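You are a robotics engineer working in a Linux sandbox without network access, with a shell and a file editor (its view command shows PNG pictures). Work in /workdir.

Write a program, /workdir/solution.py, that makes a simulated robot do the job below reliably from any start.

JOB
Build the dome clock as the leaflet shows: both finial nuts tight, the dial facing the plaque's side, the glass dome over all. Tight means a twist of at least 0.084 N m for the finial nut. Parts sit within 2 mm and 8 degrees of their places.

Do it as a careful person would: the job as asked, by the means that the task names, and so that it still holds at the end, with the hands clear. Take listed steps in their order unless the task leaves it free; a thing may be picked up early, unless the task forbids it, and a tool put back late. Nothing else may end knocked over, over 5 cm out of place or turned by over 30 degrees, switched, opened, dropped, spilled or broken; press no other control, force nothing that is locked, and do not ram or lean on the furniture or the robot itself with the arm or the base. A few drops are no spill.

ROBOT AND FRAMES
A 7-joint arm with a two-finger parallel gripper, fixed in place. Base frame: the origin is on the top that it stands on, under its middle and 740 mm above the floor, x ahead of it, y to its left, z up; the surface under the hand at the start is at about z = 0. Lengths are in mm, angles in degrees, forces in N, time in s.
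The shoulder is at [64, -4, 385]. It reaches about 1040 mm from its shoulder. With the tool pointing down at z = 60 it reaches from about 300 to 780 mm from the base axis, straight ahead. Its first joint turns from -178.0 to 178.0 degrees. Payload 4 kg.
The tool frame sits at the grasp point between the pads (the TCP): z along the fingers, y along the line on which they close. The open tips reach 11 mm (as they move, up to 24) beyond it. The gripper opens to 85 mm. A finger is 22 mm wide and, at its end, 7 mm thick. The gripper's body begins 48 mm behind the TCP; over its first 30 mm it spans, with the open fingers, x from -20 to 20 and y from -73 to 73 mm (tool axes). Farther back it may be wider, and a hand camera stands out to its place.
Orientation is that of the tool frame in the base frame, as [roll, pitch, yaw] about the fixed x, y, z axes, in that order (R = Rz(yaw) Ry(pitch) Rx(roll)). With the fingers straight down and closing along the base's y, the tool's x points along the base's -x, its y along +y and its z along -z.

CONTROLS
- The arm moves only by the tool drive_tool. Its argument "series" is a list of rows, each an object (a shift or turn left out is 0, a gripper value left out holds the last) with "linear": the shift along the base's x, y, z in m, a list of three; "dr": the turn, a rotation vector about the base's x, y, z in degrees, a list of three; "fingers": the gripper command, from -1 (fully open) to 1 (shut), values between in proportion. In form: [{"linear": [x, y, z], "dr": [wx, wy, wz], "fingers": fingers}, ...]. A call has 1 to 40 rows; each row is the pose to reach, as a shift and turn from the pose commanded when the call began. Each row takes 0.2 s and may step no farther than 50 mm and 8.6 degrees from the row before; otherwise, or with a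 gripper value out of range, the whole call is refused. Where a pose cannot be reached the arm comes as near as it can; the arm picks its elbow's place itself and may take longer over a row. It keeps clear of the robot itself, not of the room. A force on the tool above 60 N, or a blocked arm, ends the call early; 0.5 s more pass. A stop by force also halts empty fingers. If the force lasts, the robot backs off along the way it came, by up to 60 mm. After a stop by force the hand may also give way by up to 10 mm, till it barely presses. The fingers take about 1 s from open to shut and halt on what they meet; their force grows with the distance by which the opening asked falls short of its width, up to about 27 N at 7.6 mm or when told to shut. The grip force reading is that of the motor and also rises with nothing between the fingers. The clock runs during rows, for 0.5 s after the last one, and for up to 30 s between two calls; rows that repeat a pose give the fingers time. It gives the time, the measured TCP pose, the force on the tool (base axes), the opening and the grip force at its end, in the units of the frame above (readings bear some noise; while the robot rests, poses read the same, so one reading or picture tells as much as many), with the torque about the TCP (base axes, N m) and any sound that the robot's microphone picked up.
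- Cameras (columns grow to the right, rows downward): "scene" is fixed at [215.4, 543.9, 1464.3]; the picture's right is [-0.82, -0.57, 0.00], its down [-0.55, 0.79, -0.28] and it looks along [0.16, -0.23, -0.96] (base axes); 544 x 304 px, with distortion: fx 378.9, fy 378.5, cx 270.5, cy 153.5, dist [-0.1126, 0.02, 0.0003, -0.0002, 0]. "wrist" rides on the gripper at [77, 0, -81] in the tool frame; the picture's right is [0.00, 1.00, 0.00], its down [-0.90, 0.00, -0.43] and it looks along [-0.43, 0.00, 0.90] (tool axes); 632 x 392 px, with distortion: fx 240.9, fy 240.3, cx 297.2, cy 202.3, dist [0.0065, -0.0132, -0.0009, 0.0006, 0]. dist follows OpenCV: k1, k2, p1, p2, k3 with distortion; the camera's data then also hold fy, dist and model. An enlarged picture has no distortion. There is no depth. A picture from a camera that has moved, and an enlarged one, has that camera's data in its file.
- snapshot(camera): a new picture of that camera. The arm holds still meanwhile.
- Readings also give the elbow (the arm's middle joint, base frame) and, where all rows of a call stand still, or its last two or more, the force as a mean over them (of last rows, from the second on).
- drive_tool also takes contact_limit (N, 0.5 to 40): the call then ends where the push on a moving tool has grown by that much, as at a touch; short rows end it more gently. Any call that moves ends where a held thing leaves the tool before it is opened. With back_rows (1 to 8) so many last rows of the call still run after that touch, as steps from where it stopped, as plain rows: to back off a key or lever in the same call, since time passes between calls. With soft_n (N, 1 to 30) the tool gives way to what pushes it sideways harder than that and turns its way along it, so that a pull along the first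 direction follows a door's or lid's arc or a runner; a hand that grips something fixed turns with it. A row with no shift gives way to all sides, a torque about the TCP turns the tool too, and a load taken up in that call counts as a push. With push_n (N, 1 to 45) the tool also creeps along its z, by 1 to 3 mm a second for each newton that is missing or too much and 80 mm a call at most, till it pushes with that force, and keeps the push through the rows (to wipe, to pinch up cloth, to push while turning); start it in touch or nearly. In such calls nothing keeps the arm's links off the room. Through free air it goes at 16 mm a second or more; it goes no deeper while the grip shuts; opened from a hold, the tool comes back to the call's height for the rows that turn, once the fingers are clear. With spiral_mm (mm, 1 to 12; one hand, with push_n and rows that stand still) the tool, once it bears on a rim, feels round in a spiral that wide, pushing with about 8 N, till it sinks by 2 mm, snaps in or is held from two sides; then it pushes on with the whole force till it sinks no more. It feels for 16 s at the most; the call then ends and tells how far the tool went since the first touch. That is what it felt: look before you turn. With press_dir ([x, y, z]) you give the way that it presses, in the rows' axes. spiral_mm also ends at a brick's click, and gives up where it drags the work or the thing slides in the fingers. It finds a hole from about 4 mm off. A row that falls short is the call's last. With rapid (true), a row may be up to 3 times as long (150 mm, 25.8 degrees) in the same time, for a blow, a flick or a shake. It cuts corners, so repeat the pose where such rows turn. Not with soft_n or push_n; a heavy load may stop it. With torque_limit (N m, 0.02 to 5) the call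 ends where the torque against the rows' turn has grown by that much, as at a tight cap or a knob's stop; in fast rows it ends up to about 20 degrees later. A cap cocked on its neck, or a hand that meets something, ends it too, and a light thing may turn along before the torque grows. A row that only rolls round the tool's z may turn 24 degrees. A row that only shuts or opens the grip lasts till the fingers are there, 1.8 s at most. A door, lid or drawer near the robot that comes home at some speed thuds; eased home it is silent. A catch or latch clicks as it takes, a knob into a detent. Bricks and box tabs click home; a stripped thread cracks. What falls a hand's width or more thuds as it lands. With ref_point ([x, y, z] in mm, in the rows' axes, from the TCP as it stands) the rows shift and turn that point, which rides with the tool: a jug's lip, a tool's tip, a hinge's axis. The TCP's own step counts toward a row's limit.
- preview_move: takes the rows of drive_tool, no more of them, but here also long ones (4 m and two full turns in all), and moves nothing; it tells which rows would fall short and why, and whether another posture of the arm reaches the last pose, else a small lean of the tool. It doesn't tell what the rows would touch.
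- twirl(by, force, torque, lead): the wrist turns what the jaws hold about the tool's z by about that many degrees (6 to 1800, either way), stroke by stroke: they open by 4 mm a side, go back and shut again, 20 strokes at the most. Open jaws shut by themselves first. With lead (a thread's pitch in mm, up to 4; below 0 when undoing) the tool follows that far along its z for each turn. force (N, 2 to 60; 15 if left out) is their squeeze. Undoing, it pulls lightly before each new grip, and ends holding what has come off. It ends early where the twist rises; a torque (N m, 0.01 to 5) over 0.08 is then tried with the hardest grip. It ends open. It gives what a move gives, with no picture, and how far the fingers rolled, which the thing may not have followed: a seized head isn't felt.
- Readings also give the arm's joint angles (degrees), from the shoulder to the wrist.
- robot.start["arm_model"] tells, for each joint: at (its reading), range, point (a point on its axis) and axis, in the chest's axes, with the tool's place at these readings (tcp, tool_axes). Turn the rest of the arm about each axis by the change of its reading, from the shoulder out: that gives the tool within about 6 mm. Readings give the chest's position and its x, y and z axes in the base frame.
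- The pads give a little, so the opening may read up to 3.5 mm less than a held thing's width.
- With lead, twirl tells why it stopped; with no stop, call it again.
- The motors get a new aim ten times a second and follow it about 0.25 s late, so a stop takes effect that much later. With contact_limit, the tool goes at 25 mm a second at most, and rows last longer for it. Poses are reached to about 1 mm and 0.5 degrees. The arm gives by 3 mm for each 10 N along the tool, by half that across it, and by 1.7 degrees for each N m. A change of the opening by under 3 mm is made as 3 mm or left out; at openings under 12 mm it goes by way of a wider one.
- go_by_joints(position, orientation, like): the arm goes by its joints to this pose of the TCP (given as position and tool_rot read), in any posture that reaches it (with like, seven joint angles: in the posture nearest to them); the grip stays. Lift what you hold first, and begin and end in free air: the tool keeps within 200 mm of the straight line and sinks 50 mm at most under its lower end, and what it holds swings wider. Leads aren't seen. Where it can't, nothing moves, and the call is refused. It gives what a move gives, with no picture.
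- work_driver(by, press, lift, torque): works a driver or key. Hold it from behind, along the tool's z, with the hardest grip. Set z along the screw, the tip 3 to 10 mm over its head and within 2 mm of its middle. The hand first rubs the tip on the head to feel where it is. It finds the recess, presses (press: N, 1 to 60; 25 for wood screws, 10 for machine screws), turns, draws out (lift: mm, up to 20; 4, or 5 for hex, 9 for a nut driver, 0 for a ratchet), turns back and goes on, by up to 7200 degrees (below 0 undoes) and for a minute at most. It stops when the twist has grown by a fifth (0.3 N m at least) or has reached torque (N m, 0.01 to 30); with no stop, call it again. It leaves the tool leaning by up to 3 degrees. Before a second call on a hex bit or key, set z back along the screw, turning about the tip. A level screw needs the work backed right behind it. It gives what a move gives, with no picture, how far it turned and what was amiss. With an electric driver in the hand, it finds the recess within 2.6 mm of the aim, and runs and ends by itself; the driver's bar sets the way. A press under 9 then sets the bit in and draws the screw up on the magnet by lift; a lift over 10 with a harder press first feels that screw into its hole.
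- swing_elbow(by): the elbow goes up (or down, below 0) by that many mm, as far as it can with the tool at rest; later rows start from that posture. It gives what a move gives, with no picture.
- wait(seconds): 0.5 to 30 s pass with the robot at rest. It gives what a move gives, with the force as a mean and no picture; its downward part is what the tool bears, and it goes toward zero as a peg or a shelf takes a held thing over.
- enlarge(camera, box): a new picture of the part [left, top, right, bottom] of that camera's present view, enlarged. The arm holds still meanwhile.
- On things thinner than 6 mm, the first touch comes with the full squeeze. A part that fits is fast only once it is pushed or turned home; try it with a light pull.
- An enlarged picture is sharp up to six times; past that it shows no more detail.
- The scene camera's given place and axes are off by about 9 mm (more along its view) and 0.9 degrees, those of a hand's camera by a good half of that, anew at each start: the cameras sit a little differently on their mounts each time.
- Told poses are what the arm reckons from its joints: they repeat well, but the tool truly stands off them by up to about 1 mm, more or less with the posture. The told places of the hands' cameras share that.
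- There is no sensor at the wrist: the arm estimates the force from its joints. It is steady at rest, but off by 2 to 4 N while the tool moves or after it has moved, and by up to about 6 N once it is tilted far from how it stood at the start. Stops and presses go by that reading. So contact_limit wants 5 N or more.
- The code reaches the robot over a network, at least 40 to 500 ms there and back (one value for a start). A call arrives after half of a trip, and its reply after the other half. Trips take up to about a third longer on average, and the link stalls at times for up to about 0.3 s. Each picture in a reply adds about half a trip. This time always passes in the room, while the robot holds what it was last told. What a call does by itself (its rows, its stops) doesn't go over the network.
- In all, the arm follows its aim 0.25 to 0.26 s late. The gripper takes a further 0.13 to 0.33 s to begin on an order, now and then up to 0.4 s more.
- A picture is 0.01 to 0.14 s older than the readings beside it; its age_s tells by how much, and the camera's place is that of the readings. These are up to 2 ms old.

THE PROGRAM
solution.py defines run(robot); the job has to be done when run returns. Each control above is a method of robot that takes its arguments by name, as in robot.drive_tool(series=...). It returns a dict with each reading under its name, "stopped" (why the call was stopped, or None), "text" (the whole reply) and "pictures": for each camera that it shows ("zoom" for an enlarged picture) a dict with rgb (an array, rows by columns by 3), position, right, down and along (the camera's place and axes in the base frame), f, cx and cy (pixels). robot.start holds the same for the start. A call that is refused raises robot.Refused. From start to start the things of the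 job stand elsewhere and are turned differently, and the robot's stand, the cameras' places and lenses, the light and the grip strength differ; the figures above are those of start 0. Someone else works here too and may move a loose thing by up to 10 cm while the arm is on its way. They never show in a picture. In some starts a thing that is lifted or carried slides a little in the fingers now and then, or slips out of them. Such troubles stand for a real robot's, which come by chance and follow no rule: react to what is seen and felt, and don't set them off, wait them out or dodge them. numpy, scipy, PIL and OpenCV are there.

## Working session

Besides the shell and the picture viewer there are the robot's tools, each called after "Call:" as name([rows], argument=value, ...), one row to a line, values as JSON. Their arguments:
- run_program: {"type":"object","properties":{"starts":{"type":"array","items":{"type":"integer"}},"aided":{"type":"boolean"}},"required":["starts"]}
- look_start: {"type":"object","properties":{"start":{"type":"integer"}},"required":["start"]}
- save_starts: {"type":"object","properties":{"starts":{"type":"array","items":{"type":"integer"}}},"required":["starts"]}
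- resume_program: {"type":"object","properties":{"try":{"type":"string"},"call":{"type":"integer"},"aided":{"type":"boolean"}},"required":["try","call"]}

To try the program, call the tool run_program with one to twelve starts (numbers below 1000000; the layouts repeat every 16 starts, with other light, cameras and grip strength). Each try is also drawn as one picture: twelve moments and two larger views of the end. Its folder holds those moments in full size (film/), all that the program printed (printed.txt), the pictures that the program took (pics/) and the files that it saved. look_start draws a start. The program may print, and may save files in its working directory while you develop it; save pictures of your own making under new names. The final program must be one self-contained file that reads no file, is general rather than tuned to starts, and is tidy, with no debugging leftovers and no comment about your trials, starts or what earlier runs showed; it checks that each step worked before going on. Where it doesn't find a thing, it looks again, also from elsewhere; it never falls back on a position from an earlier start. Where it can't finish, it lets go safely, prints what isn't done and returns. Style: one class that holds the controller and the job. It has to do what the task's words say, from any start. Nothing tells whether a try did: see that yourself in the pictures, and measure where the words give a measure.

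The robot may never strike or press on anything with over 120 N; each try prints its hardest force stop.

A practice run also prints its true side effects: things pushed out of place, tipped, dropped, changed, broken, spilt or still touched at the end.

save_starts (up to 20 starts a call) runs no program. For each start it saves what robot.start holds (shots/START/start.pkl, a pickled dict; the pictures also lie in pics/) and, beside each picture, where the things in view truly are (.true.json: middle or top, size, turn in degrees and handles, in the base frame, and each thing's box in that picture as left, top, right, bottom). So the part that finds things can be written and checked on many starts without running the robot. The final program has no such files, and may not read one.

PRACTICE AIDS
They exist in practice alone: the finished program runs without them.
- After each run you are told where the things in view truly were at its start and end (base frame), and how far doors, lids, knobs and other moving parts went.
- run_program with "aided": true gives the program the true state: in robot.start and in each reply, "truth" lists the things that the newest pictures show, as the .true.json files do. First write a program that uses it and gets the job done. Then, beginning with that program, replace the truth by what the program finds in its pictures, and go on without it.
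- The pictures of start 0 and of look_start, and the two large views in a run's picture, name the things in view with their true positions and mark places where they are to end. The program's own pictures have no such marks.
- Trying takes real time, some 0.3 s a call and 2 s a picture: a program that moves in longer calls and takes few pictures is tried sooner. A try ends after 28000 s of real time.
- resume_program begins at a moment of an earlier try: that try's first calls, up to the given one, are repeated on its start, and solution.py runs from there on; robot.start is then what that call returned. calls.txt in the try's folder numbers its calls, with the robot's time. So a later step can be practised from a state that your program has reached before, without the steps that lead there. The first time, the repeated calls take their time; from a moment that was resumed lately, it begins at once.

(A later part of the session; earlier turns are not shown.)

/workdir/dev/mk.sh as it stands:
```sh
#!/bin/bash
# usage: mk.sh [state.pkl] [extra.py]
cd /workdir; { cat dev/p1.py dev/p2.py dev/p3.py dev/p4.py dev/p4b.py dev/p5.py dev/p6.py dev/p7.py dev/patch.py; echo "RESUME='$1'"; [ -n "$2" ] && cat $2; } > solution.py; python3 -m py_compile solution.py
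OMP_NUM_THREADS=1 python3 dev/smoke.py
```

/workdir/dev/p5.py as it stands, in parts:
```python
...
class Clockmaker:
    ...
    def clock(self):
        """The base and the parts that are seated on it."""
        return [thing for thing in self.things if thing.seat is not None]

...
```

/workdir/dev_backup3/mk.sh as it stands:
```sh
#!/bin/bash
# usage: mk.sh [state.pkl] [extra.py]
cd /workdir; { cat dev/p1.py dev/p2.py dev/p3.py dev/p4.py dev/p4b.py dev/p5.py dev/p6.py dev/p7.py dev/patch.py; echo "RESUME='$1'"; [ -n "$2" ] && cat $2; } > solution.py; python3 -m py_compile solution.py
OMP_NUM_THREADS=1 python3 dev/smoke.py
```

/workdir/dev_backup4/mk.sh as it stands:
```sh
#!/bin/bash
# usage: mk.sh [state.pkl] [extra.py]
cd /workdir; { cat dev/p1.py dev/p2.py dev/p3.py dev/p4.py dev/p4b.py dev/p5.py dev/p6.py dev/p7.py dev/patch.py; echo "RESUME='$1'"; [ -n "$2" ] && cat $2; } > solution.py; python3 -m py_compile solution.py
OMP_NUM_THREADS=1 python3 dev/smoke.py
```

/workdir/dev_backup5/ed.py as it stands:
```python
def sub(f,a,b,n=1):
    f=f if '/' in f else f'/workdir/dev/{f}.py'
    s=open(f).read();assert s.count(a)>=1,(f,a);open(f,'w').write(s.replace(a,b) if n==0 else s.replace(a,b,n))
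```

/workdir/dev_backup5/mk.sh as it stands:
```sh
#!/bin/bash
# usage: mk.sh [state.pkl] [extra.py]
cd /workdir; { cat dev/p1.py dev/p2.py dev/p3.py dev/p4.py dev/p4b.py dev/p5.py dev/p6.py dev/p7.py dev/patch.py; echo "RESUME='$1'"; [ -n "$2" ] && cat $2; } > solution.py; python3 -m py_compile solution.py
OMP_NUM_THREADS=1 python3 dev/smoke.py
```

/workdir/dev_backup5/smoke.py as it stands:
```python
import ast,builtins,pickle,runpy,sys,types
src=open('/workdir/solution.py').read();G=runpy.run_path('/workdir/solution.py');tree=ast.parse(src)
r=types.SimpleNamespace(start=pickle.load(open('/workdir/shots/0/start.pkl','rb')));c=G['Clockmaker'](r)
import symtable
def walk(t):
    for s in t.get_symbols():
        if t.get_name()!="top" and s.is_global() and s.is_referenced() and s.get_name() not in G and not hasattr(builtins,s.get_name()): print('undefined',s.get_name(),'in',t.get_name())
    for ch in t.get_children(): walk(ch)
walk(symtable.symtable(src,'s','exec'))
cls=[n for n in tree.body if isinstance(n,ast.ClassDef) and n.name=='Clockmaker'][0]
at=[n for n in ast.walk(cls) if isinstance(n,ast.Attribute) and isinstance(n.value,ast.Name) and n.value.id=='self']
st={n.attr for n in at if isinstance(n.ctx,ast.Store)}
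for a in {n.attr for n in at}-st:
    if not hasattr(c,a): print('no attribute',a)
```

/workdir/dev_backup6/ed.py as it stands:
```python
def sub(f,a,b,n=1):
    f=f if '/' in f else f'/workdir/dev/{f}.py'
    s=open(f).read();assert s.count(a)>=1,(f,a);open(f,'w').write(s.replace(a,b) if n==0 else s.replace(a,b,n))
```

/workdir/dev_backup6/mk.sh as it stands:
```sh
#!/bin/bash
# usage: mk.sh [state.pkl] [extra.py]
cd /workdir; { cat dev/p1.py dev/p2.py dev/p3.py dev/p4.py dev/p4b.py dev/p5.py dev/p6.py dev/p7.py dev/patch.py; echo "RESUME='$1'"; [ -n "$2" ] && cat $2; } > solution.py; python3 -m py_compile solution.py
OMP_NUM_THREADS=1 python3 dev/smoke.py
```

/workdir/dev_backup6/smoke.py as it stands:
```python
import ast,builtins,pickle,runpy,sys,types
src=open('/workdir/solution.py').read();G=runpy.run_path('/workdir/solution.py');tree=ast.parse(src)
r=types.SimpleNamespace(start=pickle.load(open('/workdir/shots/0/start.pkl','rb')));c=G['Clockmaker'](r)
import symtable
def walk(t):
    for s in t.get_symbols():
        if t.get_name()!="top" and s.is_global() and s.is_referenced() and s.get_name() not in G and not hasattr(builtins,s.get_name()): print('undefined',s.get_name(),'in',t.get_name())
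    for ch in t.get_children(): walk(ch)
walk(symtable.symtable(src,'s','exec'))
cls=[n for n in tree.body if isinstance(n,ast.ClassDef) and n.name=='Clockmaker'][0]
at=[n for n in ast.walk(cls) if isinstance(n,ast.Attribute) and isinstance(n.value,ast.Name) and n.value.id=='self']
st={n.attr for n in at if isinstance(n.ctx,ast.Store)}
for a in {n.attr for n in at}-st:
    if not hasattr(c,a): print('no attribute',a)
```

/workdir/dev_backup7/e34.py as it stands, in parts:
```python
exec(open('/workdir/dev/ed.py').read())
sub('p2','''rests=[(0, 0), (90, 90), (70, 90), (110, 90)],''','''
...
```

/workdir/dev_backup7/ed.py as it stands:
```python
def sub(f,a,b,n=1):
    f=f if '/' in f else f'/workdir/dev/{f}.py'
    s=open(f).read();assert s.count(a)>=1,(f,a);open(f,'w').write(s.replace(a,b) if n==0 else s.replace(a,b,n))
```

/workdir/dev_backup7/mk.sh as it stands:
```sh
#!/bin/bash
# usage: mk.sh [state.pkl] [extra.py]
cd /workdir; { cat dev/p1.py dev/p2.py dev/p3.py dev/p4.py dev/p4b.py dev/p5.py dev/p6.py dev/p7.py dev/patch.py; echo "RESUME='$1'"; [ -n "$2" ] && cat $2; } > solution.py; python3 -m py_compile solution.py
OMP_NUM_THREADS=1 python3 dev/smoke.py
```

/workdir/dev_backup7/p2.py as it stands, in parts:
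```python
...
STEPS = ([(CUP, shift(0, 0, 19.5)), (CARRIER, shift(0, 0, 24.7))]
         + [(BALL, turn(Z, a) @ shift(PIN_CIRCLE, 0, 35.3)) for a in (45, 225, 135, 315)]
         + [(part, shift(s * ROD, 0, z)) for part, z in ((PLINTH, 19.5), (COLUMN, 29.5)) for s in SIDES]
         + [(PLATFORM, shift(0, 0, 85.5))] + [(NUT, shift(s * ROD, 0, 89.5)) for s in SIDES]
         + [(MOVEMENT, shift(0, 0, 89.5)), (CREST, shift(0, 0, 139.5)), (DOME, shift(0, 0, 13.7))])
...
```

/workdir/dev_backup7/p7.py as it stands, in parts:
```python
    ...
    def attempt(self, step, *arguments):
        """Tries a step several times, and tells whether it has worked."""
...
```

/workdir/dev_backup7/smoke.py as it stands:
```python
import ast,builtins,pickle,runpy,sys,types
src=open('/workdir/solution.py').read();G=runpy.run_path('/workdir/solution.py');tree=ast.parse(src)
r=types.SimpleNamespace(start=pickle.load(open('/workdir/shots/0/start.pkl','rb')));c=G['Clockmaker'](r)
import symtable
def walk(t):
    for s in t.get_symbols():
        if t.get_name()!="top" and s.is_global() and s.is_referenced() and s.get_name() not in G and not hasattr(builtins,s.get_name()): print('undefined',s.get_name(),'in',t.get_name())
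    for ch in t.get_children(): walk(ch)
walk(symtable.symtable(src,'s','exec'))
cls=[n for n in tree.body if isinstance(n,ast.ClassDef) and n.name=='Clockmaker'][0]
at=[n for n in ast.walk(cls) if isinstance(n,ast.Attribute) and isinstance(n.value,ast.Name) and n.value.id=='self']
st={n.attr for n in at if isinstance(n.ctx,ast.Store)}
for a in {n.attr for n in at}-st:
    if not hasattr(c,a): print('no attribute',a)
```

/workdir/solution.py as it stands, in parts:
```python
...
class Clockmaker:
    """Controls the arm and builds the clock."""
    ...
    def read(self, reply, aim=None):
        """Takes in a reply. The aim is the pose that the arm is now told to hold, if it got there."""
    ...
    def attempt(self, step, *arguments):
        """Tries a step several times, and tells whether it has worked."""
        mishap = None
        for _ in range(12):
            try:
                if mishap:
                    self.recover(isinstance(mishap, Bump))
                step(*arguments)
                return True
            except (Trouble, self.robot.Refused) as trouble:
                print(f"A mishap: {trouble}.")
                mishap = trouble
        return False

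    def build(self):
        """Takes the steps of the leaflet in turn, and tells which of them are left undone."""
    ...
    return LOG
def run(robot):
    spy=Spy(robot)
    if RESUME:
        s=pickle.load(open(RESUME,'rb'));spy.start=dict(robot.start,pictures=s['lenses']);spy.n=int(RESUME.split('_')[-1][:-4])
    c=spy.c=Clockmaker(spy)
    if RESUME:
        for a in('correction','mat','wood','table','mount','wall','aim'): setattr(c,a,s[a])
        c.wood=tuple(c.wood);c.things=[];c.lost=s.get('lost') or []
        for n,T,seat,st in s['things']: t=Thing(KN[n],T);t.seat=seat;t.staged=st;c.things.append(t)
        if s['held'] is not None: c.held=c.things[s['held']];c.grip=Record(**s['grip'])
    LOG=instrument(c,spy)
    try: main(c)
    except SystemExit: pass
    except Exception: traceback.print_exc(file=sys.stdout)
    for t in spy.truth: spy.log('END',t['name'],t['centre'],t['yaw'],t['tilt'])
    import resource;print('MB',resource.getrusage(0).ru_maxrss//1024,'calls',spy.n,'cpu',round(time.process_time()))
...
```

```bash
cd /workdir && cat > dev/x_one.py <<'E'
def main(c):
    c.aim=c.tool
    steps=STEPS[len(c.clock())-1:]
    if c.held or c.lost: c.attempt(c.recover)
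    print(c.attempt(c.assemble,*steps[0]))
E
bash dev/mk.sh /workdir/runs/031_start161/state_989.pkl dev/x_one.py
```

```text
(no output)
```

Call:
resume_program(try="031_start161", call=992, aided=true)

```text
start 161: the program ran to its end; ended at 2673 s after 152 calls; force stops 0; side effects: none; picture: runs/032_start161/film.png
truly, at the start (base frame, mm): dome clock base middle [339.0, 341.0, 50.0], turned 123.0 degrees; guard cup middle [468.0, 553.0, 7.0], turned -38.0 degrees; pendulum carrier middle [703.0, 446.0, 29.0], turned 104.0 degrees; pendulum ball middle [742.0, 409.0, 8.0], turned -85.0 degrees; pendulum ball middle [621.0, 322.0, 17.0], turned -40.0 degrees; pendulum ball middle [489.0, 156.0, 8.0], turned 143.0 degrees; pendulum ball middle [551.0, 238.0, 8.0], turned 32.0 degrees; column plinth middle [513.0, 200.0, 5.0], turned -85.0 degrees; fluted column middle [671.0, 342.0, 37.0], turned -136.0 degrees; column plinth middle [460.0, 289.0, 5.0], turned 43.0 degrees; fluted column middle [617.0, 289.0, 37.0], turned -136.0 degrees; clock platform middle [268.0, 146.0, 25.0], turned -135.0 degrees; dome clock movement middle [430.0, 52.0, 30.0], turned 134.0 degrees; dial crest middle [279.0, 72.0, 27.0], turned -135.0 degrees; glass dome middle [241.0, -60.0, 89.0], turned -136.0 degrees; finial nut middle [442.0, 166.0, 7.0], turned 138.0 degrees
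truly, at the end (base frame, mm): dome clock base middle [339.0, 340.0, 50.0], turned 123.0 degrees; pendulum carrier middle [339.0, 339.0, 54.0], turned -56.0 degrees; pendulum ball middle [343.0, 361.0, 44.0], turned -149.0 degrees; pendulum ball middle [335.0, 317.0, 44.0], turned -159.0 degrees; pendulum ball middle [360.0, 335.0, 44.0], turned 149.0 degrees; pendulum ball middle [318.0, 344.0, 44.0], turned 44.0 degrees; fluted column middle [360.0, 307.0, 58.0], turned -38.0 degrees; fluted column middle [317.0, 372.0, 58.0], turned -83.0 degrees; clock platform middle [338.0, 339.0, 91.0], turned -57.0 degrees; dome clock movement middle [430.0, 52.0, 30.0], turned 134.0 degrees; dial crest middle [279.0, 72.0, 27.0], turned -135.0 degrees; glass dome middle [460.0, 179.0, 89.0], turned -146.0 degrees; finial nut middle [317.0, 372.0, 102.0], turned -121.0 degrees; finial nut middle [360.0, 307.0, 102.0], turned -154.0 degrees; movement parts board middle [289.0, 125.0, 11.0], turned -135.0 degrees; pendulum parts board middle [579.0, 371.0, 13.0], turned -136.0 degrees
True
MB 177 calls 1141 cpu 13
```

```bash
cd /workdir; dev/lg 032_start161 989 1150 '==|!!|SETBACK|DETOUR|recogn|STOP|SEATED|fit.*nut' 190 | head -60; dev/lg 032_start161 989 1004 '  \. ' 150
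```

```text
[989] == recover cpu 1
[990] == assemble finial nut cpu 1
[990] == search cpu 1
[992] SETBACK
[993] SETBACK
[993] DETOUR 3 2 6
[994] SETBACK
[994] == work_free cpu 2
[995] DETOUR 3 1 6
[1005] SETBACK
[1006] SETBACK
[1006] DETOUR 3 7 7
[1009] SETBACK
[1009] == work_free cpu 3
[1010] DETOUR 3 1 7
[1012] SETBACK
[1012] DETOUR 3 4 7
[1015] SETBACK
[1015] DETOUR 3 1 7
[1016] SETBACK
[1017] SETBACK
[1017] == work_free cpu 4
[1019] SETBACK
[1019] DETOUR 3 4 7
[1022] SETBACK
[1022] DETOUR 3 1 7
[1023] SETBACK
[1023] DETOUR 3 1 7
[1025] SETBACK
[1025] == work_free cpu 5
[1026] DETOUR 3 1 7
[1028] SETBACK
[1044] recognise [1037 1040 1044] finial nut [144.12 -32.33 6.88] tilt 90 share 0.65
[1044] == pick finial nut [133.84 -39 6.83] tilt 90 c275 pitch25 hold[-4.79 -1 27.73] gap22.56 lean65/0 cpu 7
[1051] fit refit finial nut [1051] d [ 0.55 0.92 -0.29] w [-0.32 0.15 0. ] share 0.55 len 79
[1056] fit settle finial nut [1056] d [ 0.41 -0.04 0 ] w [-0. -0.51 -0.01] share 0.31 len 32
[1056] == set_down cpu 8
[1080] recognise [1071 1075 1080] finial nut [137.13 378 12.68] tilt 0 share 0.65
[1080] == pick finial nut [137.13 378 0.03] tilt 0 c7 pitch0 hold[-0. 0. 26.19] gap22 lean0/0 cpu 11
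[1089] fit refit finial nut [1086 1089] d [-0.29 -0.29 -0.03] w [0. 0.01 0. ] share 0.69 len 83
[1094] fit settle finial nut [1094] d [0.11 0.77 0.11] w [-0.02 -0.59 0. ] share 0.79 len 73
[1094] == insert finial nut cpu 12
[1100] fit settle finial nut [1100] d [-0.42 0.18 -0.48] w [-0. -0.03 0. ] share 0.73 len 67
[1103] fit settle finial nut [1103] d [-0.14 -0.16 -0.13] w [-0. -0.22 0. ] share 0.75 len 69
[1106] == tighten cpu 12
[1135] . twirl 0 {'by': 150 'force': 20 'torque': 0.125 'lead': 0.8} [359 306 116] [-179 -0 60] F [1 -1 0] g 20 q [38 42 -11 110 15 29 2] STOP the twist at the wrist rose to the torque asked
[1137] . twirl 0 {'by': 150 'force': 20 'torque': 0.125 'lead': 0.8} [359 307 116] [180 0 114] F [0 -0 0] g 21 q [29 44 -24 109 32 33 39] STOP the twist at the wrist rose to the torque asked
[1141] fit refit finial nut [1141] d [ 0.04 0.45 -0.51] w [0.59 0.06 0. ] share 0.60 len 61
[1141] SEATED finial nut True [ 0.05 0.32 -0.51] [ 0.59 0.06 -0. ]
[990] . drive 7 [157 -20 352] [-179 -60 -140] F [-1 -2 -1] g 85 q [60 28 44 125 8 89 -153]
[991] . drive 7 [157 -20 352] [-179 -60 -140] F [-1 -2 -1] g 85 q [60 28 44 125 8 89 -153]
[992] . drive 7 [157 -20 352] [-179 -60 -140] F [-1 -2 -1] g 85 q [60 28 44 125 8 89 -153]
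[993] . drive 7 [157 -20 352] [-179 -60 -140] F [-1 -2 -1] g 85 q [60 28 44 125 8 89 -153]
[994] . drive 8 [157 -20 352] [-179 -60 -140] F [-1 -2 -0] g 85 q [60 28 44 125 8 89 -153]
[995] . drive 21 L7} [301 79 282] [-173 -44 -165] F [-2 0 1] g 85 q [49 43 46 100 -13 93 -158]
[996] . go_by 0 [195 457 414] [175 -7 -77] F [-0 0 0] g 85 q [74 30 1 66 0 93 -151]
[997] . go_by 0 [217 92 379] [179 -60 -119] F [0 -0 -1] g 85 q [71 32 34 105 7 103 -154]
[998] . drive 8 [217 92 254] [179 -60 -119] F [0 -2 0] g 85 q [68 47 31 110 0 85 -154]
[1000] . go_by 0 [250 58 271] [146 -16 -78] F [-1 -1 1] g 85 q [41 27 22 116 0 75 -102]
[1001] . go_by 0 [282 7 307] [168 7 -50] F [-0 0 -1] g 85 q [15 6 14 122 0 66 -50]
[1002] . go_by 0 [291 -65 360] [179 -10 -14] F [-0 0 -0] g 85 q [-16 -14 1 128 0 56 1]
[1003] . drive 3 [292 -65 360] [179 -9 -14] F [-0 0 -0] g 85 q [-16 -14 1 128 0 56 1]
```

```bash
cd /workdir && dev/lg 032_start161 1003 1034 . 175
```

```text
[1003] . drive 3 [292 -65 360] [179 -9 -14] F [-0 0 -0] g 85 q [-16 -14 1 128 0 56 1]
[1005] go_by_joints REFUSED it found no way there; nothing moved [-46. -17. 0. 130. 6. 59. -31.] [ 187. -170. 361.] from [-16. -14. 1. 128. 0. 56. 1.]
[1005] SETBACK
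[1006] go_by_joints REFUSED it found no way there; nothing moved [-46. -17. 0. 130. 6. 59. -31.] [ 187. -170. 361.] from [-16. -14. 1. 128. 0. 56. 1.]
[1006] SETBACK
[1006] DETOUR 3 7 7
[1007] . drive 9 [291 -65 510] [179 -9 -14] F [1 0 -1] g 85 q [-15 -18 1 102 0 85 1]
[1008] . go_by 0 [228 -14 441] [-179 5 -1] F [-0 -1 2] g 85 q [-5 -16 0 113 0 88 3]
[1009] go_by_joints REFUSED it found no way there; nothing moved [-46. -21. 0. 104. 5. 88. -29.] [ 187. -170. 511.] from [ -5. -16. 0. 113. 0. 88. 3.]
[1009] SETBACK
[1009] == work_free cpu 3
[1010] . drive 16 L7} [358 -31 424] [-174 -0 -3] F [-1 -0 0] g 85 q [-7 -1 5 104 -5 77 9]
[1010] DETOUR 3 1 7
[1011] . go_by 0 [406 -10 428] [178 -4 11] F [0 -0 0] g 85 q [-2 2 0 100 0 73 13]
[1012] go_by_joints REFUSED it found no way there; nothing moved [-46. -21. 0. 104. 5. 88. -29.] [ 187. -170. 511.] from [ -2. 2. 0. 100. 0. 73. 13.]
[1012] SETBACK
[1012] DETOUR 3 4 7
[1013] . drive 6 [406 -10 503] [178 -4 11] F [0 -0 1] g 85 q [-2 1 0 88 0 87 13]
[1014] . go_by 0 [360 -46 485] [179 0 -29] F [0 0 0] g 85 q [-5 -1 4 93 0 89 -20]
[1015] go_by_joints REFUSED it found no way there; nothing moved [-46. -21. 0. 104. 5. 88. -29.] [ 187. -170. 511.] from [ -5. -1. 4. 93. -0. 89. -20.]
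[1015] SETBACK
[1015] DETOUR 3 1 7
[1016] go_by_joints REFUSED it found no way there; nothing moved [-58. -12. 0. 104. 0. 98. -32.] [ 150. -147. 482.] from [ -5. -1. 4. 93. -0. 89. -20.]
[1016] SETBACK
[1017] go_by_joints REFUSED it found no way there; nothing moved [-54. -20. 0. 131. 7. 60. -39.] [ 149. -175. 361.] from [ -5. -1. 4. 93. -0. 89. -20.]
[1017] SETBACK
[1017] == work_free cpu 4
[1018] . drive 20 L7} [515 -8 421] [177 -15 -28] F [0 -0 1] g 85 q [2 12 -5 92 13 64 -40]
[1019] go_by_joints REFUSED it found no way there; nothing moved [-54. -20. 0. 131. 7. 60. -39.] [ 149. -175. 361.] from [ 2. 12. -5. 92. 13. 64. -40.]
[1019] SETBACK
[1019] DETOUR 3 4 7
[1020] . drive 6 [515 -8 496] [177 -15 -28] F [0 0 -0] g 85 q [2 10 -5 80 12 78 -36]
[1021] . go_by 0 [284 -174 506] [-177 -8 -54] F [-0 -0 0] g 85 q [-36 -11 2 98 0 83 -16]
[1022] go_by_joints REFUSED it found no way there; nothing moved [-54. -23. 0. 105. 6. 90. -36.] [ 149. -175. 511.] from [-36. -11. 2. 98. 0. 83. -16.]
[1022] SETBACK
[1022] DETOUR 3 1 7
[1023] go_by_joints REFUSED it found no way there; nothing moved [-46. -13. 0. 96. 0. 81. -27.] [ 270. -214. 534.] from [-36. -11. 2. 98. 0. 83. -16.]
[1023] SETBACK
[1023] DETOUR 3 1 7
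[1024] . go_by 0 [204 -48 393] [173 10 -52] F [-0 -1 1] g 85 q [-19 -11 0 120 0 84 -33]
[1025] go_by_joints REFUSED it found no way there; nothing moved [-54. -23. 0. 119. 6. 76. -37.] [ 149. -175. 436.] from [-19. -11. 0. 120. 0. 84. -33.]
[1025] SETBACK
[1025] == work_free cpu 5
[1026] . drive 19 L7} [353 -104 361] [168 17 -49] F [-0 -0 2] g 85 q [-18 19 1 96 1 86 -29]
[1026] DETOUR 3 1 7
[1027] . go_by 0 [175 -209 458] [178 6 -79] F [2 -1 0] g 85 q [-62 -5 0 102 0 90 -18]
[1028] go_by_joints REFUSED it found no way there; nothing moved [-54. -23. 0. 105. 6. 90. -36.] [ 149. -175. 511.] from [-62. -5. -0. 102. 0. 90. -18.]
[1028] SETBACK
[1029] . go_by 0 [202 -228 329] [-179 0 -75] F [0 -0 1] g 85 q [-60 1 -1 121 0 58 -16]
[1030] . drive 3 [202 -228 329] [-179 0 -75] F [-0 -1 1] g 85 q [-60 1 -1 121 0 58 -16]
[1032] . go_by 0 [334 23 217] [180 10 15] F [0 -0 0] g 85 q [5 21 -1 124 3 45 6]
[1033] . drive 3 [334 22 217] [180 10 15] F [0 -0 0] g 85 q [5 21 -1 124 3 45 6]
```

```bash
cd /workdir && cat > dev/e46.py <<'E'
exec(open('/workdir/dev/ed.py').read())
sub('p7','''            except (Trouble, self.robot.Refused) as trouble:''','''            except (Trouble, self.robot.Refused, ValueError, IndexError, cv2.error) as trouble:''')
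E
python3 dev/e46.py; cat > dev/prod.sh <<'E'
#!/bin/bash
cd /workdir; python3 - <<'P'
import re
s='\n'.join(open(f'dev/{p}.py').read() for p in 'p1 p2 p3 p4 p4b p5 p6 p7'.split())+'\n\ndef run(robot):\n    Clockmaker(robot).build()\n'
s=re.sub(r'\n{3,}(?=    )','\n\n',s)
s=re.sub(r'\n{2,}(?=# -----|def |class |@lru)',lambda m:'\n\n\n',s)
s=re.sub(r'(\n# -----.*)\n{3}',r'\1\n\n',s)
open('solution.py','w').write(s)
P
python3 -m py_compile solution.py; OMP_NUM_THREADS=1 python3 dev/smoke.py; wc -l solution.py
E
bash dev/prod.sh; python3 -m pyflakes solution.py 2>&1 | head; python3 -m pycodestyle --max-line-length=132 solution.py 2>&1 | head; awk '{ if (length($0)>125) n++; if (length($0)>m) m=length($0) } END {print n, m}' solution.py; grep -n -i -E "debug|trial|start [0-9]|layout|open\(|pickle|truth|TODO|earlier" solution.py; grep -n "^class \|^# ---\|^    # ---" solution.py
```

```text
2045 solution.py
python3.13: No module named pyflakes
python3.13: No module named pycodestyle
13 133
22:class Record(SimpleNamespace):
28:class Trouble(Exception):
32:class NoWay(Trouble):
36:class Bump(Trouble):
40:# ---------------------------------------------------------------------------------------- poses
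118:# --------------------------------------------------------------------------------- solid models
217:# ---------------------------------------------------------------------------------------- things
224:class Kind:
348:# --------------------------------------------------------------------------------- hand and arm
451:# --------------------------------------------------------------------------------------- vision
590:# -------------------------------------------------------------------------------- finding things
882:# -------------------------------------------------------------------------------------- gripping
956:# ------------------------------------------------------------------------------------ the worker
968:class Thing:
976:class Clockmaker:
995:    # ------------------------------------------------------------------------------- moving
1214:    # ------------------------------------------------------------------------------ looking
1328:    # ------------------------------------------------------------------------ knowing the place
1586:    # ------------------------------------------------------------------------------- planning
1663:    # ------------------------------------------------------------------------------- handling
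1848:    # ------------------------------------------------------------------------------- building
```

```bash
cd /workdir && cp solution.py prod_v1.py && md5sum solution.py
```

```text
5122669f589d6ab57f0ae911d5f4f373  solution.py
```

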